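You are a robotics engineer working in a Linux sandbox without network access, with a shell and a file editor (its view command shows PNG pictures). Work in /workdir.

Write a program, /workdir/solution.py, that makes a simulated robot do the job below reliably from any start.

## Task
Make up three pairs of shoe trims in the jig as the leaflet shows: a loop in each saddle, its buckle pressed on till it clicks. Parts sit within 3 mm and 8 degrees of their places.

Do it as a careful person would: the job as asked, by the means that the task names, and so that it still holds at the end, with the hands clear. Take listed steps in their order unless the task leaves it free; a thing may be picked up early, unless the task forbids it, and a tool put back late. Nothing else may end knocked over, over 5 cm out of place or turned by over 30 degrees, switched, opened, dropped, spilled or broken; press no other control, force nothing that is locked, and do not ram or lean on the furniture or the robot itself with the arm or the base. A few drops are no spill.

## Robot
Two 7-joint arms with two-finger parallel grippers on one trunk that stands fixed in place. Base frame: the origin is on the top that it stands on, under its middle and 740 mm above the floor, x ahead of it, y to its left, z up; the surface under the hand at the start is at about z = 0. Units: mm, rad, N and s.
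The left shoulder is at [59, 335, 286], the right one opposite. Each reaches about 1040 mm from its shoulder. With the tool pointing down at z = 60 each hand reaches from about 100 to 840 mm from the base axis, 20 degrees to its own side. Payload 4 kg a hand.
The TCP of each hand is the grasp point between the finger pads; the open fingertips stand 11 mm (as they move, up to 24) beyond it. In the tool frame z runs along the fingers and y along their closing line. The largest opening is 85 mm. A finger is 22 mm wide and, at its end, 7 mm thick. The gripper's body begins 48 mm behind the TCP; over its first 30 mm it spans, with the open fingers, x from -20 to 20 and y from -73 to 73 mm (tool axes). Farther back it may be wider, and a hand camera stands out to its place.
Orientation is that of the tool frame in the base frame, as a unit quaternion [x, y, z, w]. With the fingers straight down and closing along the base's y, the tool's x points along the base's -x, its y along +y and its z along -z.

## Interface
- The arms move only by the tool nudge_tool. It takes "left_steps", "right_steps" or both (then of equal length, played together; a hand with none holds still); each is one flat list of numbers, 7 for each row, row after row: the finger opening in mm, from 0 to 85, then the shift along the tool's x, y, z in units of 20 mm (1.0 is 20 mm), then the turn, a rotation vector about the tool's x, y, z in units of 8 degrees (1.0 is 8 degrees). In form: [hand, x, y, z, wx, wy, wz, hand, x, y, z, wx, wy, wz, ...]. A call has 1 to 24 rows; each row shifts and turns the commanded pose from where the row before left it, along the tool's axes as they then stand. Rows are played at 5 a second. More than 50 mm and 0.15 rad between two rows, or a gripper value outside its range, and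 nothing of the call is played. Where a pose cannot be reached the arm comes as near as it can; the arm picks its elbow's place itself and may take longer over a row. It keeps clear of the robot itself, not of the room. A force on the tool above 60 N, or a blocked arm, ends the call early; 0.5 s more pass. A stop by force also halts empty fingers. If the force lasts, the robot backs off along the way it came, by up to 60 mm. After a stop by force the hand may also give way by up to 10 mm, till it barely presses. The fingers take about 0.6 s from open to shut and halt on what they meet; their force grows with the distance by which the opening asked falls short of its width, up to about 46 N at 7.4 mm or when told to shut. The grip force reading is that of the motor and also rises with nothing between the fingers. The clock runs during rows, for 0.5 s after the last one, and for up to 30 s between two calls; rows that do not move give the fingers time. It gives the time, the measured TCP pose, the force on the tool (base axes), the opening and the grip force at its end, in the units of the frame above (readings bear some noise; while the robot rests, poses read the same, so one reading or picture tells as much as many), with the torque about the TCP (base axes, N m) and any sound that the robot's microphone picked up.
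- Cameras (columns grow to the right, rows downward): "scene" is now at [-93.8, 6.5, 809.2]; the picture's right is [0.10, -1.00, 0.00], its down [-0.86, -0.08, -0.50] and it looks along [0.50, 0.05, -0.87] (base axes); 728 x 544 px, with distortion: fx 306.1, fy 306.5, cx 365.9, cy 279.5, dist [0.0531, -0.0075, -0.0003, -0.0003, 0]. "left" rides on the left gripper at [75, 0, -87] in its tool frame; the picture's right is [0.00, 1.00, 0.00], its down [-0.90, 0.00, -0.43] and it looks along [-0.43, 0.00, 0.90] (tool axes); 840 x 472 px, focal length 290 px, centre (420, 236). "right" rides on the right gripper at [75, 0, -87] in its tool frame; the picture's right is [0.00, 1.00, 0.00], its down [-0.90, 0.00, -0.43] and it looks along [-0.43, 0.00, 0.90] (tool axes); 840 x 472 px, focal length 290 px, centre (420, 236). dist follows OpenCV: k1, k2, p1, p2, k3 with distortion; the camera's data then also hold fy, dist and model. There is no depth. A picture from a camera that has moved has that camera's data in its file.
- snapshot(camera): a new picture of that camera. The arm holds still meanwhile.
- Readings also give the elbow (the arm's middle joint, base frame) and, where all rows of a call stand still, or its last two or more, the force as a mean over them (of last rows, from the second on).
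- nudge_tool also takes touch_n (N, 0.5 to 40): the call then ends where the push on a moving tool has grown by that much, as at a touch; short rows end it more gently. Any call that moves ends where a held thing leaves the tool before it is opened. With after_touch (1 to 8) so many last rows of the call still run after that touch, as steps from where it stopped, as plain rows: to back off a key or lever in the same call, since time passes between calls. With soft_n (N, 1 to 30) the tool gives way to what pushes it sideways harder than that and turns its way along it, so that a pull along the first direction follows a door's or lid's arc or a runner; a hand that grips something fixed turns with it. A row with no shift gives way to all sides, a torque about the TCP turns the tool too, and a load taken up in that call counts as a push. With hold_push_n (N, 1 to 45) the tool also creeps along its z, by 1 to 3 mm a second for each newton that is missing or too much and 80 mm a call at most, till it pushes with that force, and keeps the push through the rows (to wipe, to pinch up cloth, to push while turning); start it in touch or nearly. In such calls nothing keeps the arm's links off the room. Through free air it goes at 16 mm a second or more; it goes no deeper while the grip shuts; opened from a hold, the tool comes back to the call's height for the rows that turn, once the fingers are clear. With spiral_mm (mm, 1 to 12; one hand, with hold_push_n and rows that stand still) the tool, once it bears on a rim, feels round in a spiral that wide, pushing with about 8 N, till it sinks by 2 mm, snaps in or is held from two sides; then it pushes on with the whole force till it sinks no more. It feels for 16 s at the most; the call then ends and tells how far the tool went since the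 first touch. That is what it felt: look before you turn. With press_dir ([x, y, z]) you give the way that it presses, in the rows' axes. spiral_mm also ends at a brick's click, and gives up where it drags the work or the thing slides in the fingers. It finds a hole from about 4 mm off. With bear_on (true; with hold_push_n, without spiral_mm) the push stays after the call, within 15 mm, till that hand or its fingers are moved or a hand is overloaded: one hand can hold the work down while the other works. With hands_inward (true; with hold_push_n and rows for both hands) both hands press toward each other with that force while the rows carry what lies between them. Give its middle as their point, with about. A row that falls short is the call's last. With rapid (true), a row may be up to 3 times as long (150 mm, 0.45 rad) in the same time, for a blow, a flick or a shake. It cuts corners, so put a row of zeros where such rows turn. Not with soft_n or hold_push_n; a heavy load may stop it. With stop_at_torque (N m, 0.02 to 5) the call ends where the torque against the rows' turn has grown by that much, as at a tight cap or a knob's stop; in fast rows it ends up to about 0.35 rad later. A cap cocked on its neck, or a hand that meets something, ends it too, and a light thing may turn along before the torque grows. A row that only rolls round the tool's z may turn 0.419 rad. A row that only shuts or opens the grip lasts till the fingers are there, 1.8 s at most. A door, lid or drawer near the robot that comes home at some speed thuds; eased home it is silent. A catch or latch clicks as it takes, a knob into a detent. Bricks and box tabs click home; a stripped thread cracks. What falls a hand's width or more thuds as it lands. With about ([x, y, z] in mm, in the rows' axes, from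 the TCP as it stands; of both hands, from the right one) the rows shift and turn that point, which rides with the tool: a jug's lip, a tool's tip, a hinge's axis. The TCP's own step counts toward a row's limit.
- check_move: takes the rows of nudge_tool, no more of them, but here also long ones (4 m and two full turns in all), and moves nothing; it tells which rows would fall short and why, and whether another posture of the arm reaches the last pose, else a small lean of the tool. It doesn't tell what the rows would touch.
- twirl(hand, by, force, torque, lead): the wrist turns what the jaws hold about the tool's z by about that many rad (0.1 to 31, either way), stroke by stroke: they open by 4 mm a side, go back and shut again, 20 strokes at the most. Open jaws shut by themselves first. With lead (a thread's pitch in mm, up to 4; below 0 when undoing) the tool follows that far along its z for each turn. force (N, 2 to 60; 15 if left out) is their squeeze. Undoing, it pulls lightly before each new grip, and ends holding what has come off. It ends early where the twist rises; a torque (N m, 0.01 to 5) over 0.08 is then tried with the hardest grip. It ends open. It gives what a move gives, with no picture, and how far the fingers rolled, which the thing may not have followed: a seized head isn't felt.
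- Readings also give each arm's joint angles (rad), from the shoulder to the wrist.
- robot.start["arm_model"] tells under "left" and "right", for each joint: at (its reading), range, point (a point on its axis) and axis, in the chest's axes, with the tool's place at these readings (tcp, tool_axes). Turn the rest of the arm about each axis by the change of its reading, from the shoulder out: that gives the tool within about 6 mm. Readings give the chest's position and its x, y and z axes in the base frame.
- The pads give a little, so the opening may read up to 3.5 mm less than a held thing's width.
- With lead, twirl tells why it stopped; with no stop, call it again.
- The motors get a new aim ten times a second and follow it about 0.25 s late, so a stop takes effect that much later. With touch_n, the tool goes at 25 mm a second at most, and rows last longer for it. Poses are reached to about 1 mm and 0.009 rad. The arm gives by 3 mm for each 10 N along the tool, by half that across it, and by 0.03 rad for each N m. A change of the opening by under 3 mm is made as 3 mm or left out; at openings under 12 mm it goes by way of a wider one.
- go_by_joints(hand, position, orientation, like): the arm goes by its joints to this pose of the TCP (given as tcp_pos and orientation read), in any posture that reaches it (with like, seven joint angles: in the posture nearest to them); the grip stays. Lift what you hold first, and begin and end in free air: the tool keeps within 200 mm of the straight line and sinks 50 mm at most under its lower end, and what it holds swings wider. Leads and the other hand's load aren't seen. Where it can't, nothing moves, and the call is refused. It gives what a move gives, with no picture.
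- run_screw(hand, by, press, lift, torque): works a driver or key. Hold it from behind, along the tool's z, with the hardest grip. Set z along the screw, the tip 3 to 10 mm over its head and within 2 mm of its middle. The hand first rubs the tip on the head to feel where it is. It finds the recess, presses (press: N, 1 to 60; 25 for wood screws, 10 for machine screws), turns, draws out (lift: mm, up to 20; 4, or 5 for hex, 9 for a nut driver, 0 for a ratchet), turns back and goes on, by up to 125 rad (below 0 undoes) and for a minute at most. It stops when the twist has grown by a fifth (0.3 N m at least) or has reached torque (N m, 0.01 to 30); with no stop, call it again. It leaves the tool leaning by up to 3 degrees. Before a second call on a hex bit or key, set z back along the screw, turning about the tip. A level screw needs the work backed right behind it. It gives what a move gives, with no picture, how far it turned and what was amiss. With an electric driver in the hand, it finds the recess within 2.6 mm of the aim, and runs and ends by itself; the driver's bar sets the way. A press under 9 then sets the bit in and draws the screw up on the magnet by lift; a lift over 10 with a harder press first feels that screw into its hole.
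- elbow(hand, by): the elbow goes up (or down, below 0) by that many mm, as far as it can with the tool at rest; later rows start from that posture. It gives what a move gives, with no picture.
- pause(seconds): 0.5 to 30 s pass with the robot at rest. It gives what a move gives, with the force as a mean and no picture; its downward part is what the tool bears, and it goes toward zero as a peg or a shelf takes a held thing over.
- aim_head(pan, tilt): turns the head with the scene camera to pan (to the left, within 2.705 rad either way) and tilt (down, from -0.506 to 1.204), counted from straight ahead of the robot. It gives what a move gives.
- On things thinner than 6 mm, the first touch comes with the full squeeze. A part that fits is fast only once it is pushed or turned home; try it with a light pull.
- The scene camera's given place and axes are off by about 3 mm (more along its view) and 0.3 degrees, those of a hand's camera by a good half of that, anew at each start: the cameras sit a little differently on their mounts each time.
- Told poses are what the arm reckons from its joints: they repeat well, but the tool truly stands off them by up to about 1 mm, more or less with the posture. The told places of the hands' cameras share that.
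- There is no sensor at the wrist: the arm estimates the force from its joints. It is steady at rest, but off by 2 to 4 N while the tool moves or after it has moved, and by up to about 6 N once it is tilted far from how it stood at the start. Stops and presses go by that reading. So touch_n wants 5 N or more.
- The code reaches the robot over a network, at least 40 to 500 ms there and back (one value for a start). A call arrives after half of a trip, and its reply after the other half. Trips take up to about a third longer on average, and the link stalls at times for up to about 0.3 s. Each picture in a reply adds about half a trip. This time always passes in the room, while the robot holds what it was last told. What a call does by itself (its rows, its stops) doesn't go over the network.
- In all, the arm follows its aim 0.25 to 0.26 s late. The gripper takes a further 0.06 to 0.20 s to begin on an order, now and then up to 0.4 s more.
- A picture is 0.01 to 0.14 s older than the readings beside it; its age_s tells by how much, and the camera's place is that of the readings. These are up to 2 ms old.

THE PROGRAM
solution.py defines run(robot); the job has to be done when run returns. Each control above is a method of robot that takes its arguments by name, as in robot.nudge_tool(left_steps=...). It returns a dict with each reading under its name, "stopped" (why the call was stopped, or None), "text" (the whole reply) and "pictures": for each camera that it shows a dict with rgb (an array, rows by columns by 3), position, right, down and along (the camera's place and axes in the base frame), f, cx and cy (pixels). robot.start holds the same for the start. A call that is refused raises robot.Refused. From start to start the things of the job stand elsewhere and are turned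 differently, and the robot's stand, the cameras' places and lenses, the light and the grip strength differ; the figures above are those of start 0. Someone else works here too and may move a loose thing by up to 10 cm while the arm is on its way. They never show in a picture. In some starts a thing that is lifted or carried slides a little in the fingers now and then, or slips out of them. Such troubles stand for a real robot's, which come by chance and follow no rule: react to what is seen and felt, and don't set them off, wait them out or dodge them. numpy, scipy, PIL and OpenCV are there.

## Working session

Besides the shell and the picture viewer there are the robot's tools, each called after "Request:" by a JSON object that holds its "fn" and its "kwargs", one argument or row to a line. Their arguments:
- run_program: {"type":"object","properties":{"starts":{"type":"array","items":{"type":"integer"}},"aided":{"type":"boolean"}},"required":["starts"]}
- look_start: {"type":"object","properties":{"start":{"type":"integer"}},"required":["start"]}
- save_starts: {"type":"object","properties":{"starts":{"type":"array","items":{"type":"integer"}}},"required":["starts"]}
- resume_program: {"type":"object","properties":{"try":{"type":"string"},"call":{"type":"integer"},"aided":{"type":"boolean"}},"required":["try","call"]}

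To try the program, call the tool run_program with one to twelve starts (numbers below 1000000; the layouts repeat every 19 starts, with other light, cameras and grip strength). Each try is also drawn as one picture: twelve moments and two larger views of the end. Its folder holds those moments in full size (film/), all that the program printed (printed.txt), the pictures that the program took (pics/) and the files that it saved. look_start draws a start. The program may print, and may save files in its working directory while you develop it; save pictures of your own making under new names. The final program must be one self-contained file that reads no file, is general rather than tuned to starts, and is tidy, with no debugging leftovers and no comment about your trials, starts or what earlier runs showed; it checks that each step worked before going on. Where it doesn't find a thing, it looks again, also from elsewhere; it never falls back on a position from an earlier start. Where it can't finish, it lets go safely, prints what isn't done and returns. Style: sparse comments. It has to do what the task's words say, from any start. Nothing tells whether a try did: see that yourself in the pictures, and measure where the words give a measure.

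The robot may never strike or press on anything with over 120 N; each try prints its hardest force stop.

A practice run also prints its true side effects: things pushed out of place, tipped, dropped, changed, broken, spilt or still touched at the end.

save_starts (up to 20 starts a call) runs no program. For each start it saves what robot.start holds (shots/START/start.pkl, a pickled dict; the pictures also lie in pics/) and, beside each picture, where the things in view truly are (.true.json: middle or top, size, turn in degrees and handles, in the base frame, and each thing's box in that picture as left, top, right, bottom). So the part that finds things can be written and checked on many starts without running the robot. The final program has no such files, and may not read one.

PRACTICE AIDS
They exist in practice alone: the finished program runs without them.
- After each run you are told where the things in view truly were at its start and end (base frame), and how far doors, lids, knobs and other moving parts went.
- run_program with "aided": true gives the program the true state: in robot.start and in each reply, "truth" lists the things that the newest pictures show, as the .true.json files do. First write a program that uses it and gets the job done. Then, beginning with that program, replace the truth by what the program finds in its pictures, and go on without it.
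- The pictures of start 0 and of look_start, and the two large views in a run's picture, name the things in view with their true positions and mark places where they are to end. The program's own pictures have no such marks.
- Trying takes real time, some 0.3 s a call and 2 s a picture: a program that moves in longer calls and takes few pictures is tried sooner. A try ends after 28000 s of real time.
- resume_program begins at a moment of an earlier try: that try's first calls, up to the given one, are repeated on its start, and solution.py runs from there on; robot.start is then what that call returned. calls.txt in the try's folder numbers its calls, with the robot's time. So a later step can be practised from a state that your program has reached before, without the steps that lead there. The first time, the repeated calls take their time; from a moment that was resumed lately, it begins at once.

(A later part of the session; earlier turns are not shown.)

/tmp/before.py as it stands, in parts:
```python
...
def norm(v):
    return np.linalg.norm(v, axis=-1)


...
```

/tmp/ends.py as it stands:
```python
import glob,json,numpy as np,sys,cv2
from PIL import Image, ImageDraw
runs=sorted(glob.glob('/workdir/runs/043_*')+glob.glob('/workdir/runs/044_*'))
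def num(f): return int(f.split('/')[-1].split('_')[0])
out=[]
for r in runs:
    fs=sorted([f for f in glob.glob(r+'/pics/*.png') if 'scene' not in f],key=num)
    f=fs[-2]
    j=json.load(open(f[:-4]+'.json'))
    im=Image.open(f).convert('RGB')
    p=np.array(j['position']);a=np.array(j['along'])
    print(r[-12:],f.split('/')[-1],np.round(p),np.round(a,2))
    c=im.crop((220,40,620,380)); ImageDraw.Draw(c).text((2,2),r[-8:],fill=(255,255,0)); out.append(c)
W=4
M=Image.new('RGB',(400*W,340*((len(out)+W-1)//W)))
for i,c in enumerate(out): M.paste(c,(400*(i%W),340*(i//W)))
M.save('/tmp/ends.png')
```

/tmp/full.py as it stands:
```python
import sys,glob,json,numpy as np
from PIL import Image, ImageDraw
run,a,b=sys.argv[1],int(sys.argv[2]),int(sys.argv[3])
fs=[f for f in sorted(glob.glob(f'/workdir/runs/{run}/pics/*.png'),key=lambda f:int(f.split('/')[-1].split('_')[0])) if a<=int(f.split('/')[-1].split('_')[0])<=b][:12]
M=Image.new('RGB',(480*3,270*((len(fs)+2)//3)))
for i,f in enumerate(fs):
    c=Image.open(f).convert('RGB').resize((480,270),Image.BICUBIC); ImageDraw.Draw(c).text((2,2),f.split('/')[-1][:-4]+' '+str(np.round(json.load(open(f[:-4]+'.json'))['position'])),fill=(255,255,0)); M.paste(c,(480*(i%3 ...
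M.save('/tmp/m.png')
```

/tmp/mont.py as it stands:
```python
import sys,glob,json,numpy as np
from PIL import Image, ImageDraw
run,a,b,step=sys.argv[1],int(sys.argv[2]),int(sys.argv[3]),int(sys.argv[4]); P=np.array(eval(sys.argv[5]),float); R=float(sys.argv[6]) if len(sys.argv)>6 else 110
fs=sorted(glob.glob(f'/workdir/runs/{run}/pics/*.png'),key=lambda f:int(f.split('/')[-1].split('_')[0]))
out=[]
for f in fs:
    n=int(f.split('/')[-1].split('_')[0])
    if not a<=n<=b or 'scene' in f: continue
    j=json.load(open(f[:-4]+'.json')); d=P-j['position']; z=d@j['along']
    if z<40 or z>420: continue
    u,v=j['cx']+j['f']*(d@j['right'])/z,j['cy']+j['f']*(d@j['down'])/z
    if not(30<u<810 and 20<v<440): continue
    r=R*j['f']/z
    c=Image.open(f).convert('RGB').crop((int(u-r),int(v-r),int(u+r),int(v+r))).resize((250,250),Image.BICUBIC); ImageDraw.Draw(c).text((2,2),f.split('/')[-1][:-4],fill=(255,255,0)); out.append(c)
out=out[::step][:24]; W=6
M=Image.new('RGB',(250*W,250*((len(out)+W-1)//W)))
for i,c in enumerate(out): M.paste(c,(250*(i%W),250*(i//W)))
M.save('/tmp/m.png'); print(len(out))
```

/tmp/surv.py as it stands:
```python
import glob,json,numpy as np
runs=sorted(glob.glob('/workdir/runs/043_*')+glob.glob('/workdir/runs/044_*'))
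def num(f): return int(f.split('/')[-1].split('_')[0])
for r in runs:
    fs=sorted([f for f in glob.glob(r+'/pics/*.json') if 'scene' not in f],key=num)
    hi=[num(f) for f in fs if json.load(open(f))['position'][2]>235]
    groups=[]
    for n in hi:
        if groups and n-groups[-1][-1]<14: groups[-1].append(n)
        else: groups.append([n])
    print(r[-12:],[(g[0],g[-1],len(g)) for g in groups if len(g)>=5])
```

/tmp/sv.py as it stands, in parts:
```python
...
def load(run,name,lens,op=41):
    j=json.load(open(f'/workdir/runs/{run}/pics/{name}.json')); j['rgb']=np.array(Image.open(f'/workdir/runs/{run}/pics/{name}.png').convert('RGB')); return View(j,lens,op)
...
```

View /tmp/m.png

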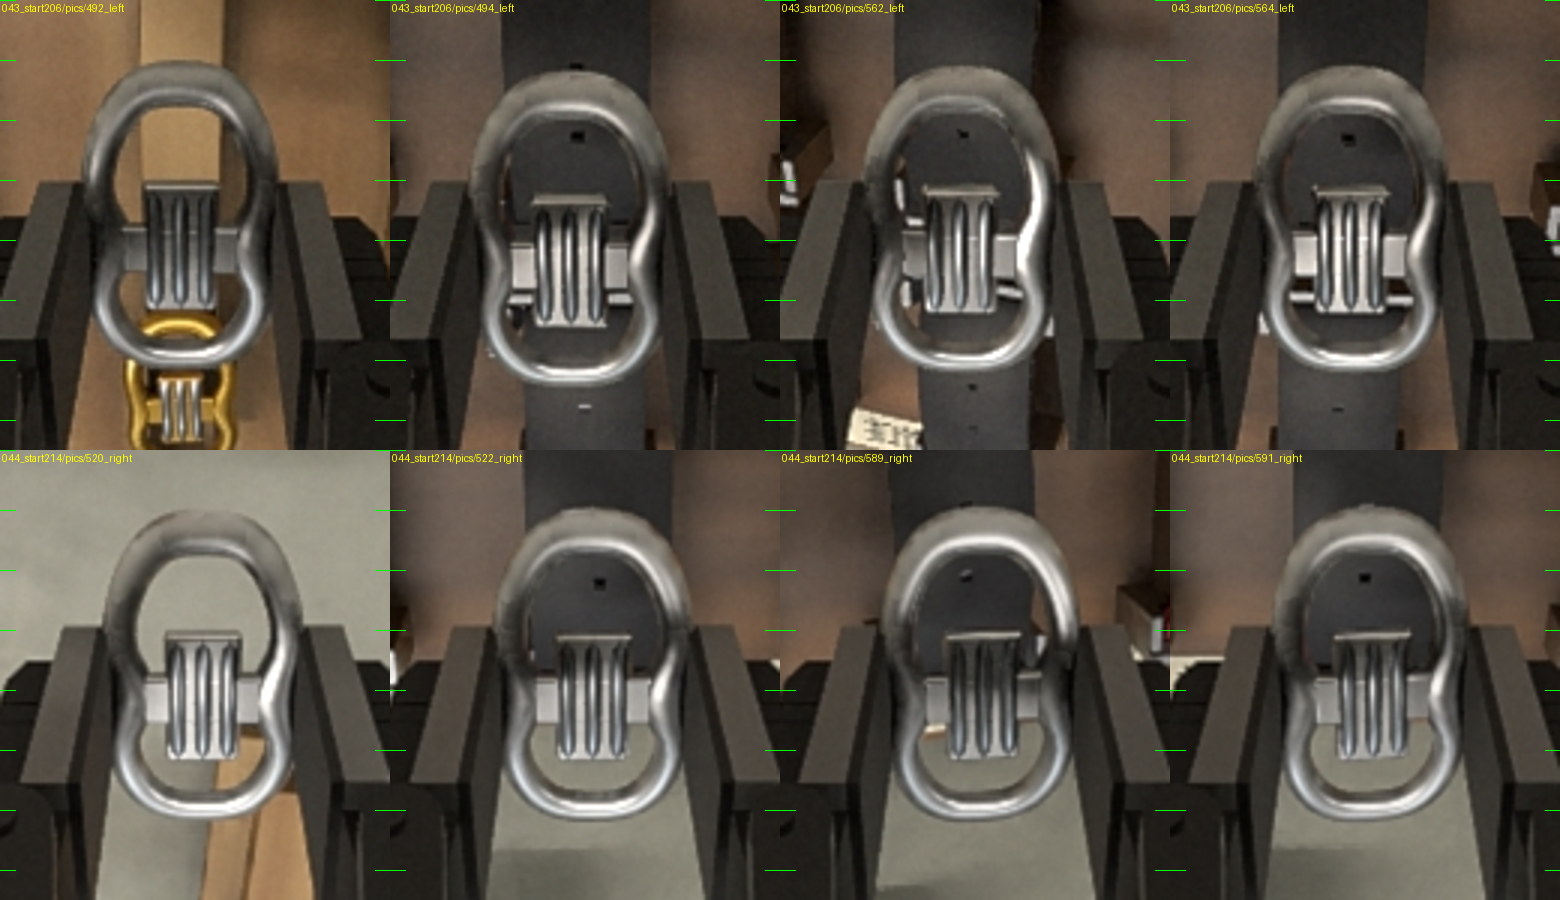

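Request:
{"fn": "run_program", "kwargs": {
  "starts": [217,218,219,220,221],
  "aided": false
}}

```text
start 217: the program ran to its end; ended at 880 s after 505 calls; force stops 0; side effects: none; picture: runs/045_start217/film.png
truly, at the start (base frame, mm): slotted loop middle [165.0, 306.0, 6.0], turned 104.0 degrees; slotted loop middle [469.0, 400.0, 12.0], turned 97.0 degrees; slotted loop middle [391.0, 260.0, 15.0], turned 59.0 degrees; slotted loop middle [413.0, 171.0, 12.0], turned 111.0 degrees; slotted loop middle [216.0, 450.0, 6.0], turned -44.0 degrees; slotted loop middle [484.0, 299.0, 9.0], turned 73.0 degrees; pronged buckle middle [284.0, -230.0, 23.0], turned 23.0 degrees; pronged buckle middle [314.0, -83.0, 23.0], turned 24.0 degrees; pronged buckle middle [233.0, -121.0, 23.0], turned 25.0 degrees; pronged buckle middle [340.0, -137.0, 23.0], turned 26.0 degrees; pronged buckle middle [259.0, -175.0, 23.0], turned 27.0 degrees; pronged buckle middle [365.0, -191.0, 23.0], turned 28.0 degrees; leaflet middle [578.0, 13.0, 133.0], turned -88.0 degrees; loop rest middle [372.0, 347.0, 9.0], turned -92.0 degrees; buckle rest middle [299.0, -156.0, 9.0], turned -65.0 degrees; gauge peg middle [355.0, 516.0, 45.0], turned -90.0 degrees
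truly, at the end (base frame, mm): slotted loop middle [355.0, 164.0, 32.0], turned -180.0 degrees; slotted loop middle [267.0, 164.0, 32.0], turned 0.0 degrees; slotted loop middle [355.0, 100.0, 32.0], turned 0.0 degrees; slotted loop middle [267.0, 100.0, 32.0], turned -180.0 degrees; slotted loop middle [267.0, 36.0, 32.0], turned 0.0 degrees; slotted loop middle [355.0, 36.0, 32.0], turned 0.0 degrees; pronged buckle middle [267.0, 164.0, 38.0], turned 0.0 degrees; pronged buckle middle [355.0, 164.0, 38.0], turned 0.0 degrees; pronged buckle middle [267.0, 100.0, 38.0], turned -1.0 degrees; pronged buckle middle [355.0, 100.0, 38.0], turned 0.0 degrees; pronged buckle middle [267.0, 36.0, 38.0], turned -1.0 degrees; pronged buckle middle [355.0, 36.0, 38.0], turned 0.0 degrees; gauge peg middle [305.0, 560.0, 45.0], turned -90.0 degrees; fine hole punch middle [305.0, 604.0, 34.0], turned -90.0 degrees; wide hole punch middle [355.0, 604.0, 34.0], turned -90.0 degrees; fine hole punch middle [355.0, 560.0, 34.0], turned -90.0 degrees
All six trims are made up.

start 218: the program ran to its end; ended at 1307 s after 662 calls; force stops 0; side effects: none; picture: runs/045_start218/film.png
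truly, at the start (base frame, mm): slotted loop middle [284.0, 382.0, 9.0], turned -146.0 degrees; slotted loop middle [131.0, 253.0, 6.0], turned -79.0 degrees; slotted loop middle [264.0, 174.0, 6.0], turned -167.0 degrees; slotted loop middle [369.0, 119.0, 12.0], turned 118.0 degrees; slotted loop middle [375.0, 357.0, 15.0], turned 55.0 degrees; slotted loop middle [399.0, 262.0, 12.0], turned 8.0 degrees; pronged buckle middle [82.0, -209.0, 23.0], turned -13.0 degrees; pronged buckle middle [193.0, -109.0, 23.0], turned -12.0 degrees; pronged buckle middle [105.0, -92.0, 23.0], turned -11.0 degrees; pronged buckle middle [182.0, -168.0, 23.0], turned -10.0 degrees; pronged buckle middle [94.0, -151.0, 23.0], turned -9.0 degrees; pronged buckle middle [170.0, -227.0, 23.0], turned -8.0 degrees; leaflet middle [548.0, -22.0, 133.0], turned -84.0 degrees; gauge peg middle [305.0, 466.0, 45.0], turned -90.0 degrees; loop rest middle [311.0, 279.0, 9.0], turned -87.0 degrees; fine hole punch middle [305.0, 510.0, 34.0], turned -90.0 degrees
truly, at the end (base frame, mm): slotted loop middle [306.0, 114.0, 32.0], turned -180.0 degrees; slotted loop middle [217.0, 114.0, 32.0], turned 0.0 degrees; slotted loop middle [305.0, 50.0, 32.0], turned -180.0 degrees; slotted loop middle [218.0, 50.0, 32.0], turned -180.0 degrees; slotted loop middle [305.0, -14.0, 32.0], turned 0.0 degrees; slotted loop middle [217.0, -14.0, 32.0], turned -180.0 degrees; pronged buckle middle [217.0, 114.0, 38.0], turned -1.0 degrees; pronged buckle middle [306.0, 114.0, 38.0], turned 0.0 degrees; pronged buckle middle [218.0, 50.0, 38.0], turned 0.0 degrees; pronged buckle middle [305.0, 50.0, 38.0], turned -1.0 degrees; pronged buckle middle [305.0, -14.0, 38.0], turned -179.0 degrees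; pronged buckle middle [217.0, -14.0, 38.0], turned 179.0 degrees; wide hole punch middle [305.0, 554.0, 34.0], turned -90.0 degrees; fine hole punch middle [255.0, 554.0, 34.0], turned -90.0 degrees; gauge peg middle [255.0, 510.0, 45.0], turned -90.0 degrees; fine hole punch middle [305.0, 510.0, 34.0], turned -90.0 degrees
All six trims are made up.

start 219: the program ran to its end; ended at 907 s after 522 calls; force stops 0; side effects: none; picture: runs/045_start219/film.png
truly, at the start (base frame, mm): slotted loop middle [301.0, 282.0, 24.0], turned 26.0 degrees; slotted loop middle [426.0, 207.0, 6.0], turned 72.0 degrees; slotted loop middle [167.0, 367.0, 6.0], turned 29.0 degrees; slotted loop middle [173.0, 119.0, 6.0], turned -98.0 degrees; slotted loop middle [332.0, 366.0, 10.0], turned -179.0 degrees; slotted loop middle [323.0, -68.0, 15.0], turned 84.0 degrees; pronged buckle middle [239.0, -277.0, 23.0], turned 21.0 degrees; pronged buckle middle [274.0, -131.0, 23.0], turned 22.0 degrees; pronged buckle middle [192.0, -167.0, 23.0], turned 23.0 degrees; pronged buckle middle [298.0, -186.0, 23.0], turned 24.0 degrees; pronged buckle middle [216.0, -222.0, 23.0], turned 25.0 degrees; pronged buckle middle [322.0, -241.0, 23.0], turned 26.0 degrees; leaflet middle [580.0, 68.0, 133.0], turned -94.0 degrees; loop rest middle [311.0, 278.0, 9.0], turned -92.0 degrees; gauge peg middle [355.0, 466.0, 45.0], turned -90.0 degrees; buckle rest middle [257.0, -204.0, 9.0], turned -67.0 degrees
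truly, at the end (base frame, mm): slotted loop middle [355.0, 114.0, 32.0], turned 0.0 degrees; slotted loop middle [267.0, 114.0, 32.0], turned 0.0 degrees; slotted loop middle [267.0, 50.0, 32.0], turned 0.0 degrees; slotted loop middle [355.0, 50.0, 32.0], turned 180.0 degrees; slotted loop middle [267.0, -14.0, 32.0], turned 0.0 degrees; slotted loop middle [355.0, -14.0, 32.0], turned -180.0 degrees; pronged buckle middle [355.0, 114.0, 38.0], turned 0.0 degrees; pronged buckle middle [267.0, 114.0, 38.0], turned 0.0 degrees; pronged buckle middle [355.0, 50.0, 38.0], turned 1.0 degrees; pronged buckle middle [267.0, 50.0, 38.0], turned -1.0 degrees; pronged buckle middle [355.0, -14.0, 38.0], turned 0.0 degrees; pronged buckle middle [267.0, -14.0, 38.0], turned 0.0 degrees; fine hole punch middle [305.0, 554.0, 34.0], turned -90.0 degrees; gauge peg middle [305.0, 510.0, 45.0], turned -90.0 degrees; wide hole punch middle [355.0, 554.0, 34.0], turned -90.0 degrees; fine hole punch middle [355.0, 510.0, 34.0], turned -90.0 degrees
All six trims are made up.

start 220: the program ran to its end; ended at 1007 s after 508 calls; force stops 0; side effects: none; picture: runs/045_start220/film.png
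truly, at the start (base frame, mm): slotted loop middle [166.0, 39.0, 6.0], turned -140.0 degrees; slotted loop middle [176.0, 125.0, 6.0], turned -115.0 degrees; slotted loop middle [289.0, 385.0, 6.0], turned -19.0 degrees; slotted loop middle [385.0, 149.0, 14.0], turned 7.0 degrees; slotted loop middle [397.0, 384.0, 6.0], turned 158.0 degrees; slotted loop middle [303.0, 298.0, 18.0], turned -175.0 degrees; pronged buckle middle [175.0, -203.0, 23.0], turned -24.0 degrees; pronged buckle middle [304.0, -126.0, 23.0], turned -23.0 degrees; pronged buckle middle [221.0, -92.0, 23.0], turned -22.0 degrees; pronged buckle middle [281.0, -182.0, 23.0], turned -21.0 degrees; pronged buckle middle [198.0, -147.0, 23.0], turned -20.0 degrees; pronged buckle middle [258.0, -237.0, 23.0], turned -19.0 degrees; leaflet middle [571.0, 119.0, 133.0], turned -92.0 degrees; loop rest middle [312.0, 263.0, 9.0], turned -88.0 degrees; leather swatch middle [357.0, -600.0, 19.0], turned -90.0 degrees; buckle rest middle [239.0, -164.0, 9.0], turned -112.0 degrees
truly, at the end (base frame, mm): slotted loop middle [267.0, 114.0, 32.0], turned 180.0 degrees; slotted loop middle [355.0, 114.0, 32.0], turned -180.0 degrees; slotted loop middle [355.0, 50.0, 32.0], turned 0.0 degrees; slotted loop middle [267.0, 50.0, 32.0], turned 0.0 degrees; slotted loop middle [355.0, -14.0, 32.0], turned 0.0 degrees; slotted loop middle [267.0, -14.0, 32.0], turned 180.0 degrees; pronged buckle middle [355.0, 114.0, 38.0], turned 0.0 degrees; pronged buckle middle [267.0, 114.0, 38.0], turned 0.0 degrees; pronged buckle middle [355.0, 50.0, 38.0], turned 1.0 degrees; pronged buckle middle [267.0, 50.0, 38.0], turned 0.0 degrees; pronged buckle middle [355.0, -14.0, 38.0], turned 0.0 degrees; pronged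 buckle middle [267.0, -14.0, 38.0], turned 0.0 degrees; fine hole punch middle [305.0, 554.0, 34.0], turned -90.0 degrees; gauge peg middle [305.0, 510.0, 45.0], turned -90.0 degrees; wide hole punch middle [355.0, 554.0, 34.0], turned -90.0 degrees; fine hole punch middle [355.0, 510.0, 34.0], turned -90.0 degrees
All six trims are made up.

start 221: the program ran to its end; ended at 1021 s after 473 calls; force stops 0; side effects: none; picture: runs/045_start221/film.png
truly, at the start (base frame, mm): slotted loop middle [227.0, 302.0, 6.0], turned 114.0 degrees; slotted loop middle [134.0, 148.0, 20.0], turned 17.0 degrees; slotted loop middle [217.0, 207.0, 16.0], turned 95.0 degrees; slotted loop middle [420.0, -77.0, 12.0], turned 104.0 degrees; slotted loop middle [245.0, 76.0, 11.0], turned 3.0 degrees; slotted loop middle [300.0, 213.0, 12.0], turned -145.0 degrees; pronged buckle middle [213.0, -355.0, 23.0], turned 15.0 degrees; pronged buckle middle [264.0, -215.0, 23.0], turned 16.0 degrees; pronged buckle middle [178.0, -241.0, 23.0], turned 17.0 degrees; pronged buckle middle [282.0, -272.0, 23.0], turned 18.0 degrees; pronged buckle middle [195.0, -298.0, 23.0], turned 19.0 degrees; pronged buckle middle [299.0, -330.0, 23.0], turned 20.0 degrees; leaflet middle [609.0, 21.0, 133.0], turned -91.0 degrees; loop rest middle [201.0, 159.0, 9.0], turned -87.0 degrees; leather swatch middle [357.0, -700.0, 19.0], turned -90.0 degrees; buckle rest middle [238.0, -285.0, 9.0], turned -73.0 degrees
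truly, at the end (base frame, mm): slotted loop middle [267.0, 14.0, 32.0], turned 0.0 degrees; slotted loop middle [355.0, 14.0, 32.0], turned 0.0 degrees; slotted loop middle [267.0, -50.0, 32.0], turned -180.0 degrees; slotted loop middle [355.0, -50.0, 32.0], turned -180.0 degrees; slotted loop middle [267.0, -114.0, 32.0], turned 0.0 degrees; slotted loop middle [355.0, -114.0, 32.0], turned -180.0 degrees; pronged buckle middle [355.0, 14.0, 38.0], turned 1.0 degrees; pronged buckle middle [267.0, 14.0, 38.0], turned 0.0 degrees; pronged buckle middle [355.0, -50.0, 38.0], turned 0.0 degrees; pronged buckle middle [267.0, -50.0, 38.0], turned 0.0 degrees; pronged buckle middle [267.0, -114.0, 38.0], turned 1.0 degrees; pronged buckle middle [355.0, -114.0, 38.0], turned 0.0 degrees; fine hole punch middle [305.0, 454.0, 34.0], turned -90.0 degrees; wide hole punch middle [355.0, 454.0, 34.0], turned -90.0 degrees; leather swatch middle [279.0, -700.0, 19.0], turned -90.0 degrees; leather swatch middle [357.0, -700.0, 19.0], turned -90.0 degrees
All six trims are made up.
```

```bash
cd /workdir && cmp solution.py bak/final_2.py && echo same && sed -i "s#glob.glob('/workdir/runs/043_\*')+glob.glob('/workdir/runs/044_\*')#glob.glob('/workdir/runs/045_*')#" /tmp/ends.py /tmp/surv.py && python3 /tmp/ends.py && python3 /tmp/surv.py && grep -n "HALF_TURN" solution.py && sed -n 262,308p solution.py && ls runs/045_start218/pics | tail -8 && python3 /tmp/mont.py 045_start218 690 760 1 "[261,20,38]" 95
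```

```text
same
045_start217 548_left.png [377. 211. 183.] [-0.52 -0.42 -0.74]
045_start218 713_left.png [151. -14. 184.] [ 0.7   0.4  -0.59]
045_start219 568_left.png [376. -54. 218.] [-0.12  0.44 -0.89]
045_start220 556_left.png [378. -53. 218.] [-0.24  0.41 -0.88]
045_start221 521_right.png [ 375. -162.  182.] [-0.5   0.62 -0.61]
045_start217 [(20, 54, 11)]
045_start218 [(0, 33, 9), (440, 460, 10)]
045_start219 [(20, 33, 6)]
045_start220 [(0, 34, 9)]
045_start221 [(0, 29, 7), (44, 57, 6)]
955:DOWN, HALF_TURN = spin(Y, np.pi), spin(Z, np.array([0, np.pi]))
1066:        tools = self.room.seat(self.shape, self.saddle) @ HALF_TURN @ grips[:, None]
1104:        upright, slanting = pose(Z * 28) @ DOWN @ HALF_TURN, pose([[25, 0, 23]], Y * 62 * DEG) @ DOWN
1213:                    pushes += [(cost, start, pose(shifts[min(end, furthest), 0]) @ start) for start in tool @ HALF_TURN]
1228:           @ HALF_TURN @ DOWN @ pose(-Z * fingertip(PRESS_OPENING))).reshape(-1, 4, 4)
1552:        tools = self.room.seat(item.shape, saddle) @ HALF_TURN @ grip


def loop_arch(x, y=0, lower=0):
    x, y = np.broadcast_arrays(x, y)
    return np.stack([x, y, 6 - 6.2 * (x / 30) ** 2 - .4 * (x / 30) ** 4 - lower], -1)


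def loop_shape():
    x = np.linspace(-29, 29, 17)
    sides = [(loop_arch(x, s * 14.52, 1.35), loop_arch(x + .1) - loop_arch(x), s * Y, (0, 1.3, 0)) for s in (1, -1)]
    ends = [(grid((s * 30.3,), np.linspace(-12, 12, 8), (-3.4,)), Y, s * X, (0, 0, 2.5)) for s in (1, -1)]
    face = loop_arch(*grid(np.linspace(-26, 26, 7), (-10, -4, 4, 10)).T, 1.3)
    top = loop_arch(*grid(np.linspace(-32.8, 32.8, 95), np.linspace(-14.5, 14.5, 43)).T)
    under = np.where(abs(top[:, :1]) > 27, top * [1, 1, 0] - 6 * Z, top - 2.7 * Z)
    return Part('loop', sides + ends, face, np.concatenate([top, under]), firmness=300, seat=32, sure=.65)


def buckle_shape():
    knots = np.array([(25.1, 0), (24.45, 4.5), (21, 8.6), (15, 11.2), (9, 11.95), (4, 11.17), (0, 11)])
    knots = np.concatenate([knots, knots[-2::-1] * [-1, 1]])
    curve = CubicSpline(np.arange(25), np.concatenate([knots, knots[-2::-1] * [1, -1]]), bc_type='periodic')

    def arch(xy):
        return np.column_stack([xy, 1.5 - 4.65 * (xy[:, 0] / 25) ** 2])

    u = np.arange(.3, 24, .6)
    centre, tangents = arch(curve(u)), unit(arch(curve(u + .01)) - arch(curve(u - .01)))
    outward, inner = np.cross(tangents, Z), abs(centre[:, 0]) > 11
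    section = (.35, 0, 2.05)
    rims = [(centre, tangents, outward, section), (centre[inner], tangents[inner], -outward[inner], section)]
    for s in (1, -1):
        rims += [(grid((s * 10.5,), (-4, -1.5, 1.5, 4), (2.6,)), Y, s * X, 0),
                 (grid((-9, -6, 6, 9), (s * 5.55,), (3.1,)), X, s * Y, 0),
                 (grid((s * 3.6,), (-7.3, 7.3), (2.9,)), Y, s * X, 0)]
    plate = arch(np.concatenate([curve(np.arange(0, 24, .1)) * [1.1, 1.21] * k for k in np.linspace(0, 1, 40)]))
    ridges = arch(grid(range(-9, 10), range(-4, 5))) + 3 * Z
    skin = np.concatenate([plate + 2.3 * Z, ridges, np.maximum(plate - 1.5 * Z, [-99, -99, -4.65])])
    return Part('buckle', rims, centre + Z, skin, firmness=10, seat=38, sure=.45)


LOOP, BUCKLE = loop_shape(), buckle_shape()

# The leaflet's colours for the jig's three columns, from left to right as seen from its label.
WANTED = {LOOP: ('tan', 'black', 'red'), BUCKLE: ('black', 'silver', 'gold')}


# ---------------------------------------------------------------- finding things
698_right.json
698_right.png
711_left.json
711_left.png
713_left.json
713_left.png
715_left.json
715_left.png
5
```

View /tmp/ends.png

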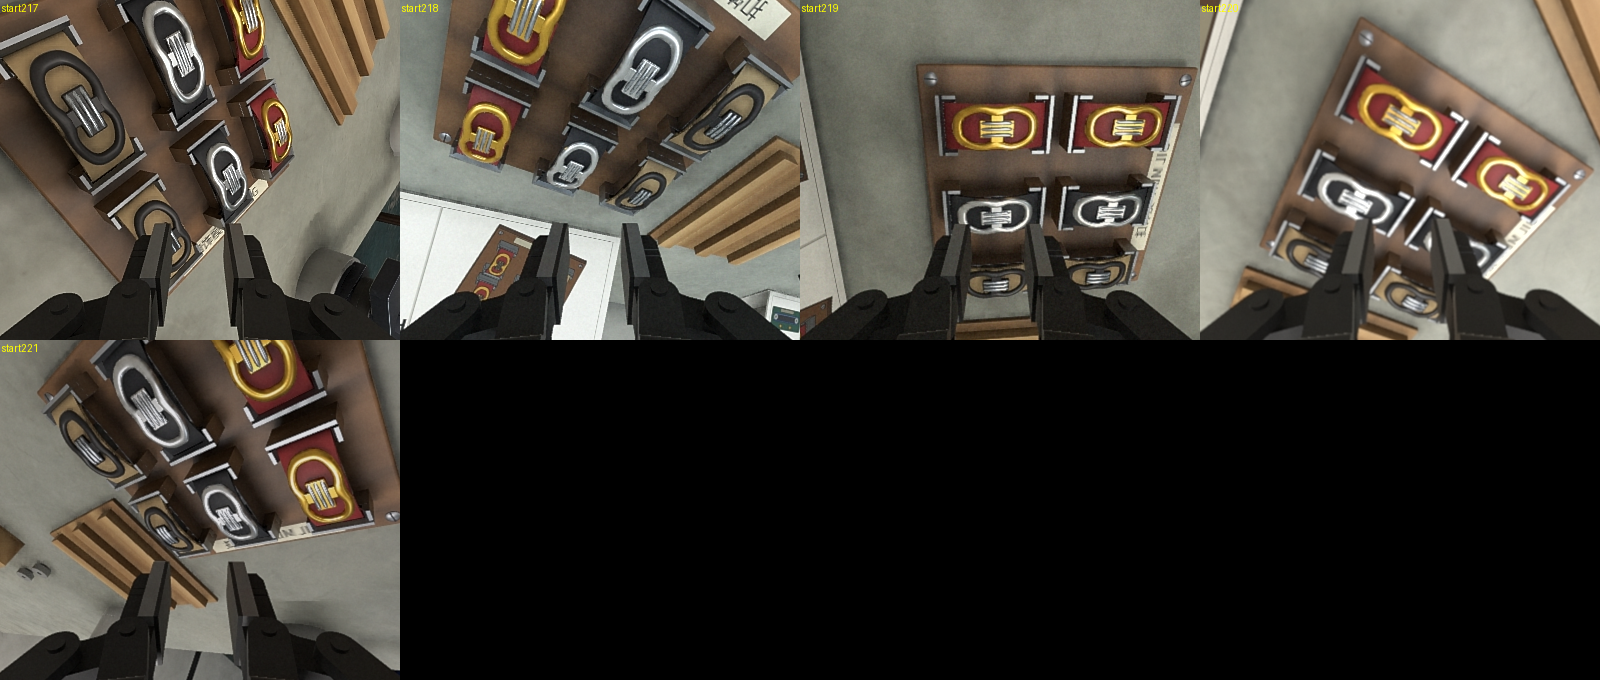

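View /workdir/runs/045_start218/film.png

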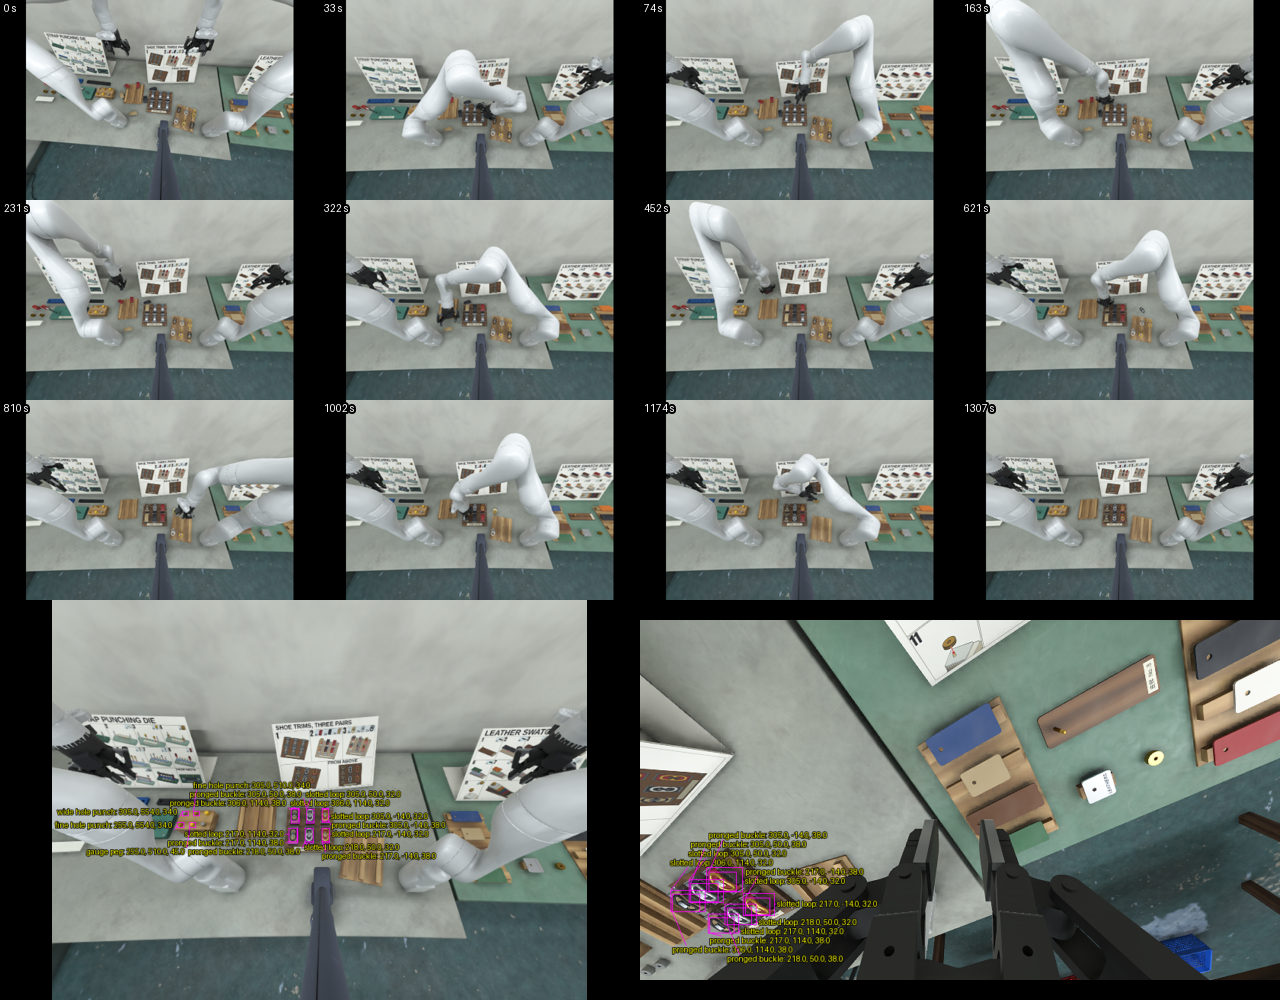

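```bash
cd /workdir && python3 - <<'E'
import glob,json,numpy as np,cv2
from PIL import Image, ImageDraw
def num(f): return int(f.split('/')[-1].split('_')[0])
def top(run,P):
    P=np.array(P,float); best=None
    for f in sorted([f for f in glob.glob(f'runs/{run}/pics/*.png') if 'scene' not in f],key=num)[-3:]:
        j=json.load(open(f[:-4]+'.json')); d=P-j['position']; z=d@j['along']
        v=j['cy']+j['f']*(d@j['down'])/z
        s=-d[2]/np.linalg.norm(d)-(1 if not 40<v<255 else 0)
        if best is None or s>best[0]: best=(s,f,j)
    _,f,j=best
    X,Y=np.meshgrid(np.linspace(42,-42,504),np.linspace(27,-27,324),indexing='ij')
    d=np.stack([X+P[0],Y+P[1],39.5-4.65*(X/25)**2],-1)-j['position']; z=d@j['along']
    u=j['cx']+j['f']*(d@j['right'])/z; v=j['cy']+j['f']*(d@j['down'])/z
    im=Image.fromarray(cv2.remap(np.array(Image.open(f).convert('RGB')),u.astype('f'),v.astype('f'),cv2.INTER_CUBIC))
    ImageDraw.Draw(im).text((2,2),run+' '+f.split('/')[-1],fill=(255,255,0)); return im
ims=[top('045_start218',(305,-14,38)),top('045_start218',(217,-14,38)),top('045_start219',(355,-14,38)),top('045_start219',(267,-14,38))]
M=Image.new('RGB',(324*4,504))
for i,c in enumerate(ims): M.paste(c,(324*i,0))
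M.save('/tmp/m1.png')
E
python3 /tmp/full.py 045_start218 395 442 && cp /tmp/m.png /tmp/m2.png
```

```text
(no output)
```

View /tmp/m1.png

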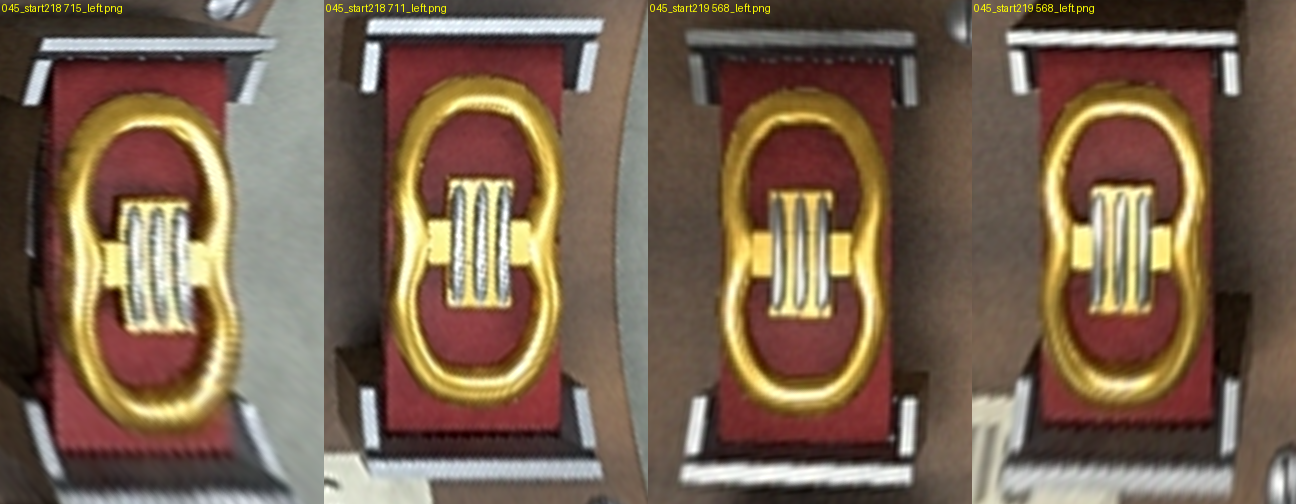

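View /tmp/m2.png

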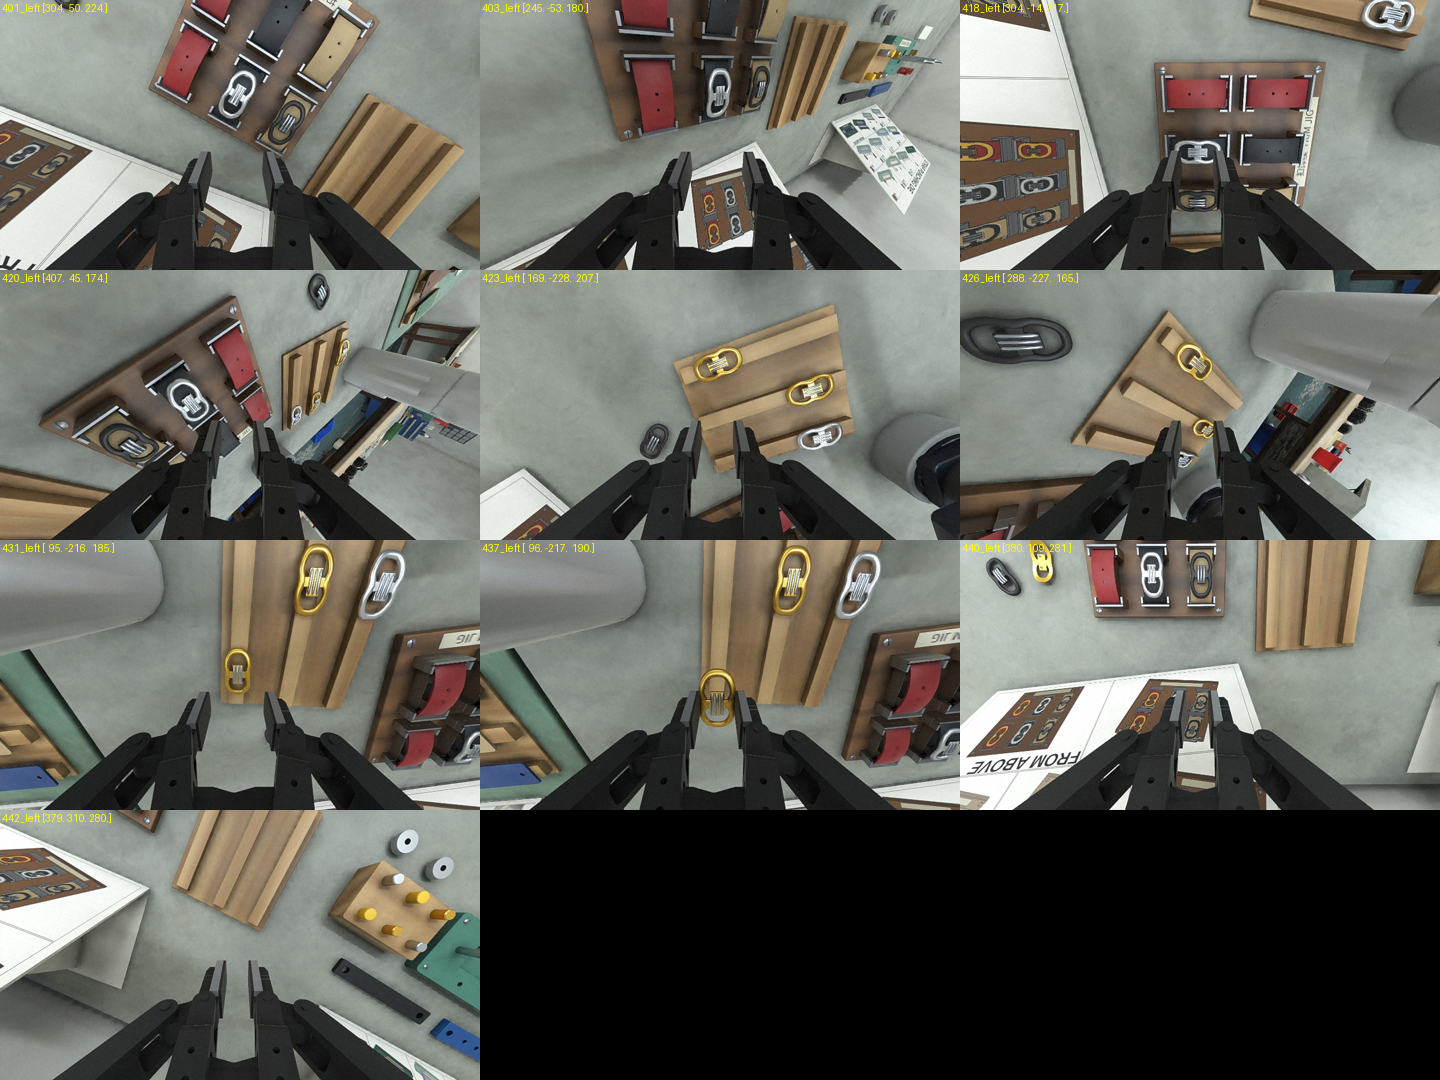

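```bash
cd /workdir && python3 /tmp/full.py 043_start206 58 92 && cp /tmp/m.png /tmp/m1.png; python3 /tmp/full.py 043_start206 180 220 && cp /tmp/m.png /tmp/m2.png; cmp solution.py bak/final_2.py && echo same; cmp solution.py runs/045_start221/solution.py && echo same_as_tried; head -18 solution.py; grep -nE "open\(|truth|pickle|\.save\(|imwrite|imread" solution.py
```

```text
same
same_as_tried
"""Make up three pairs of shoe trims: a loop into each saddle of the jig, then a buckle onto each loop.

Lengths are in mm, poses are 4 x 4 matrices in the base frame, and most helpers work on stacks of them.
"""
import copy
import itertools

import cv2
import numpy as np
from scipy.interpolate import CubicSpline
from scipy.ndimage import grey_opening
from scipy.spatial.transform import Rotation

X, Y, Z = np.eye(3)
DEG = np.pi / 180


# ---------------------------------------------------------------- poses
```

View /tmp/m1.png

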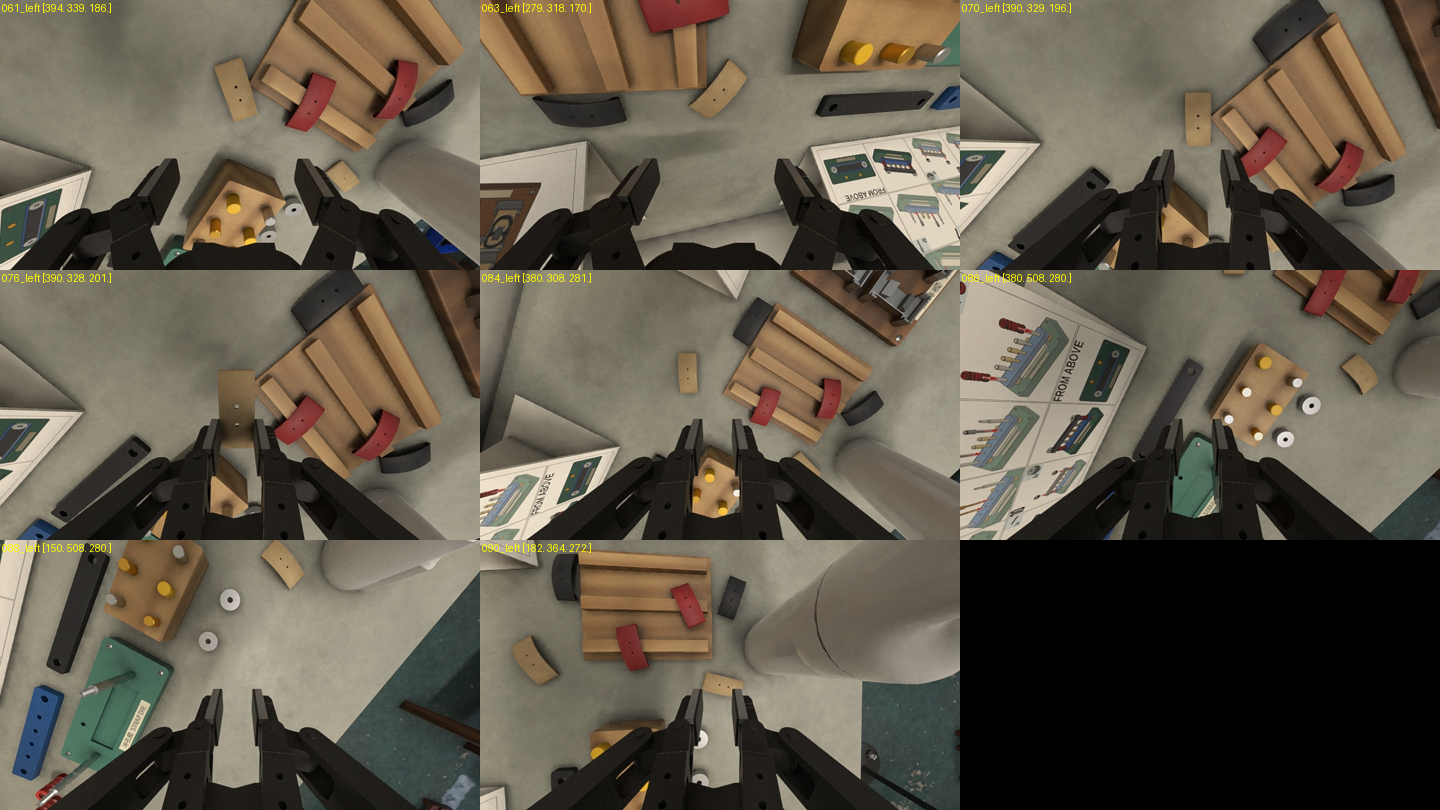

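View /tmp/m2.png

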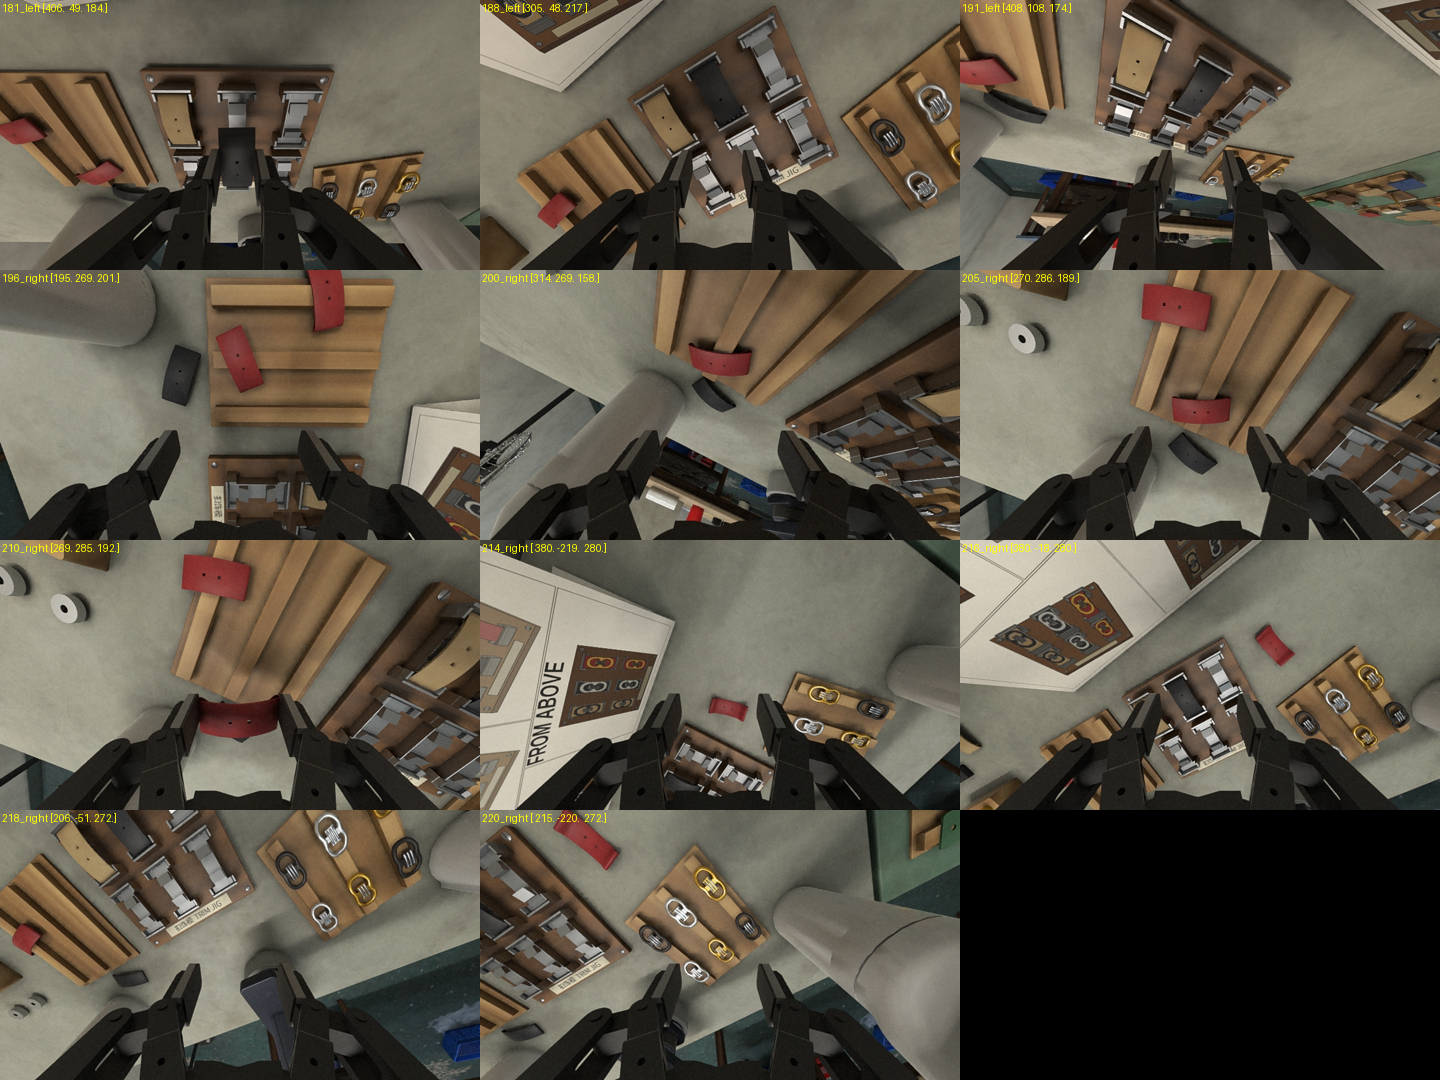

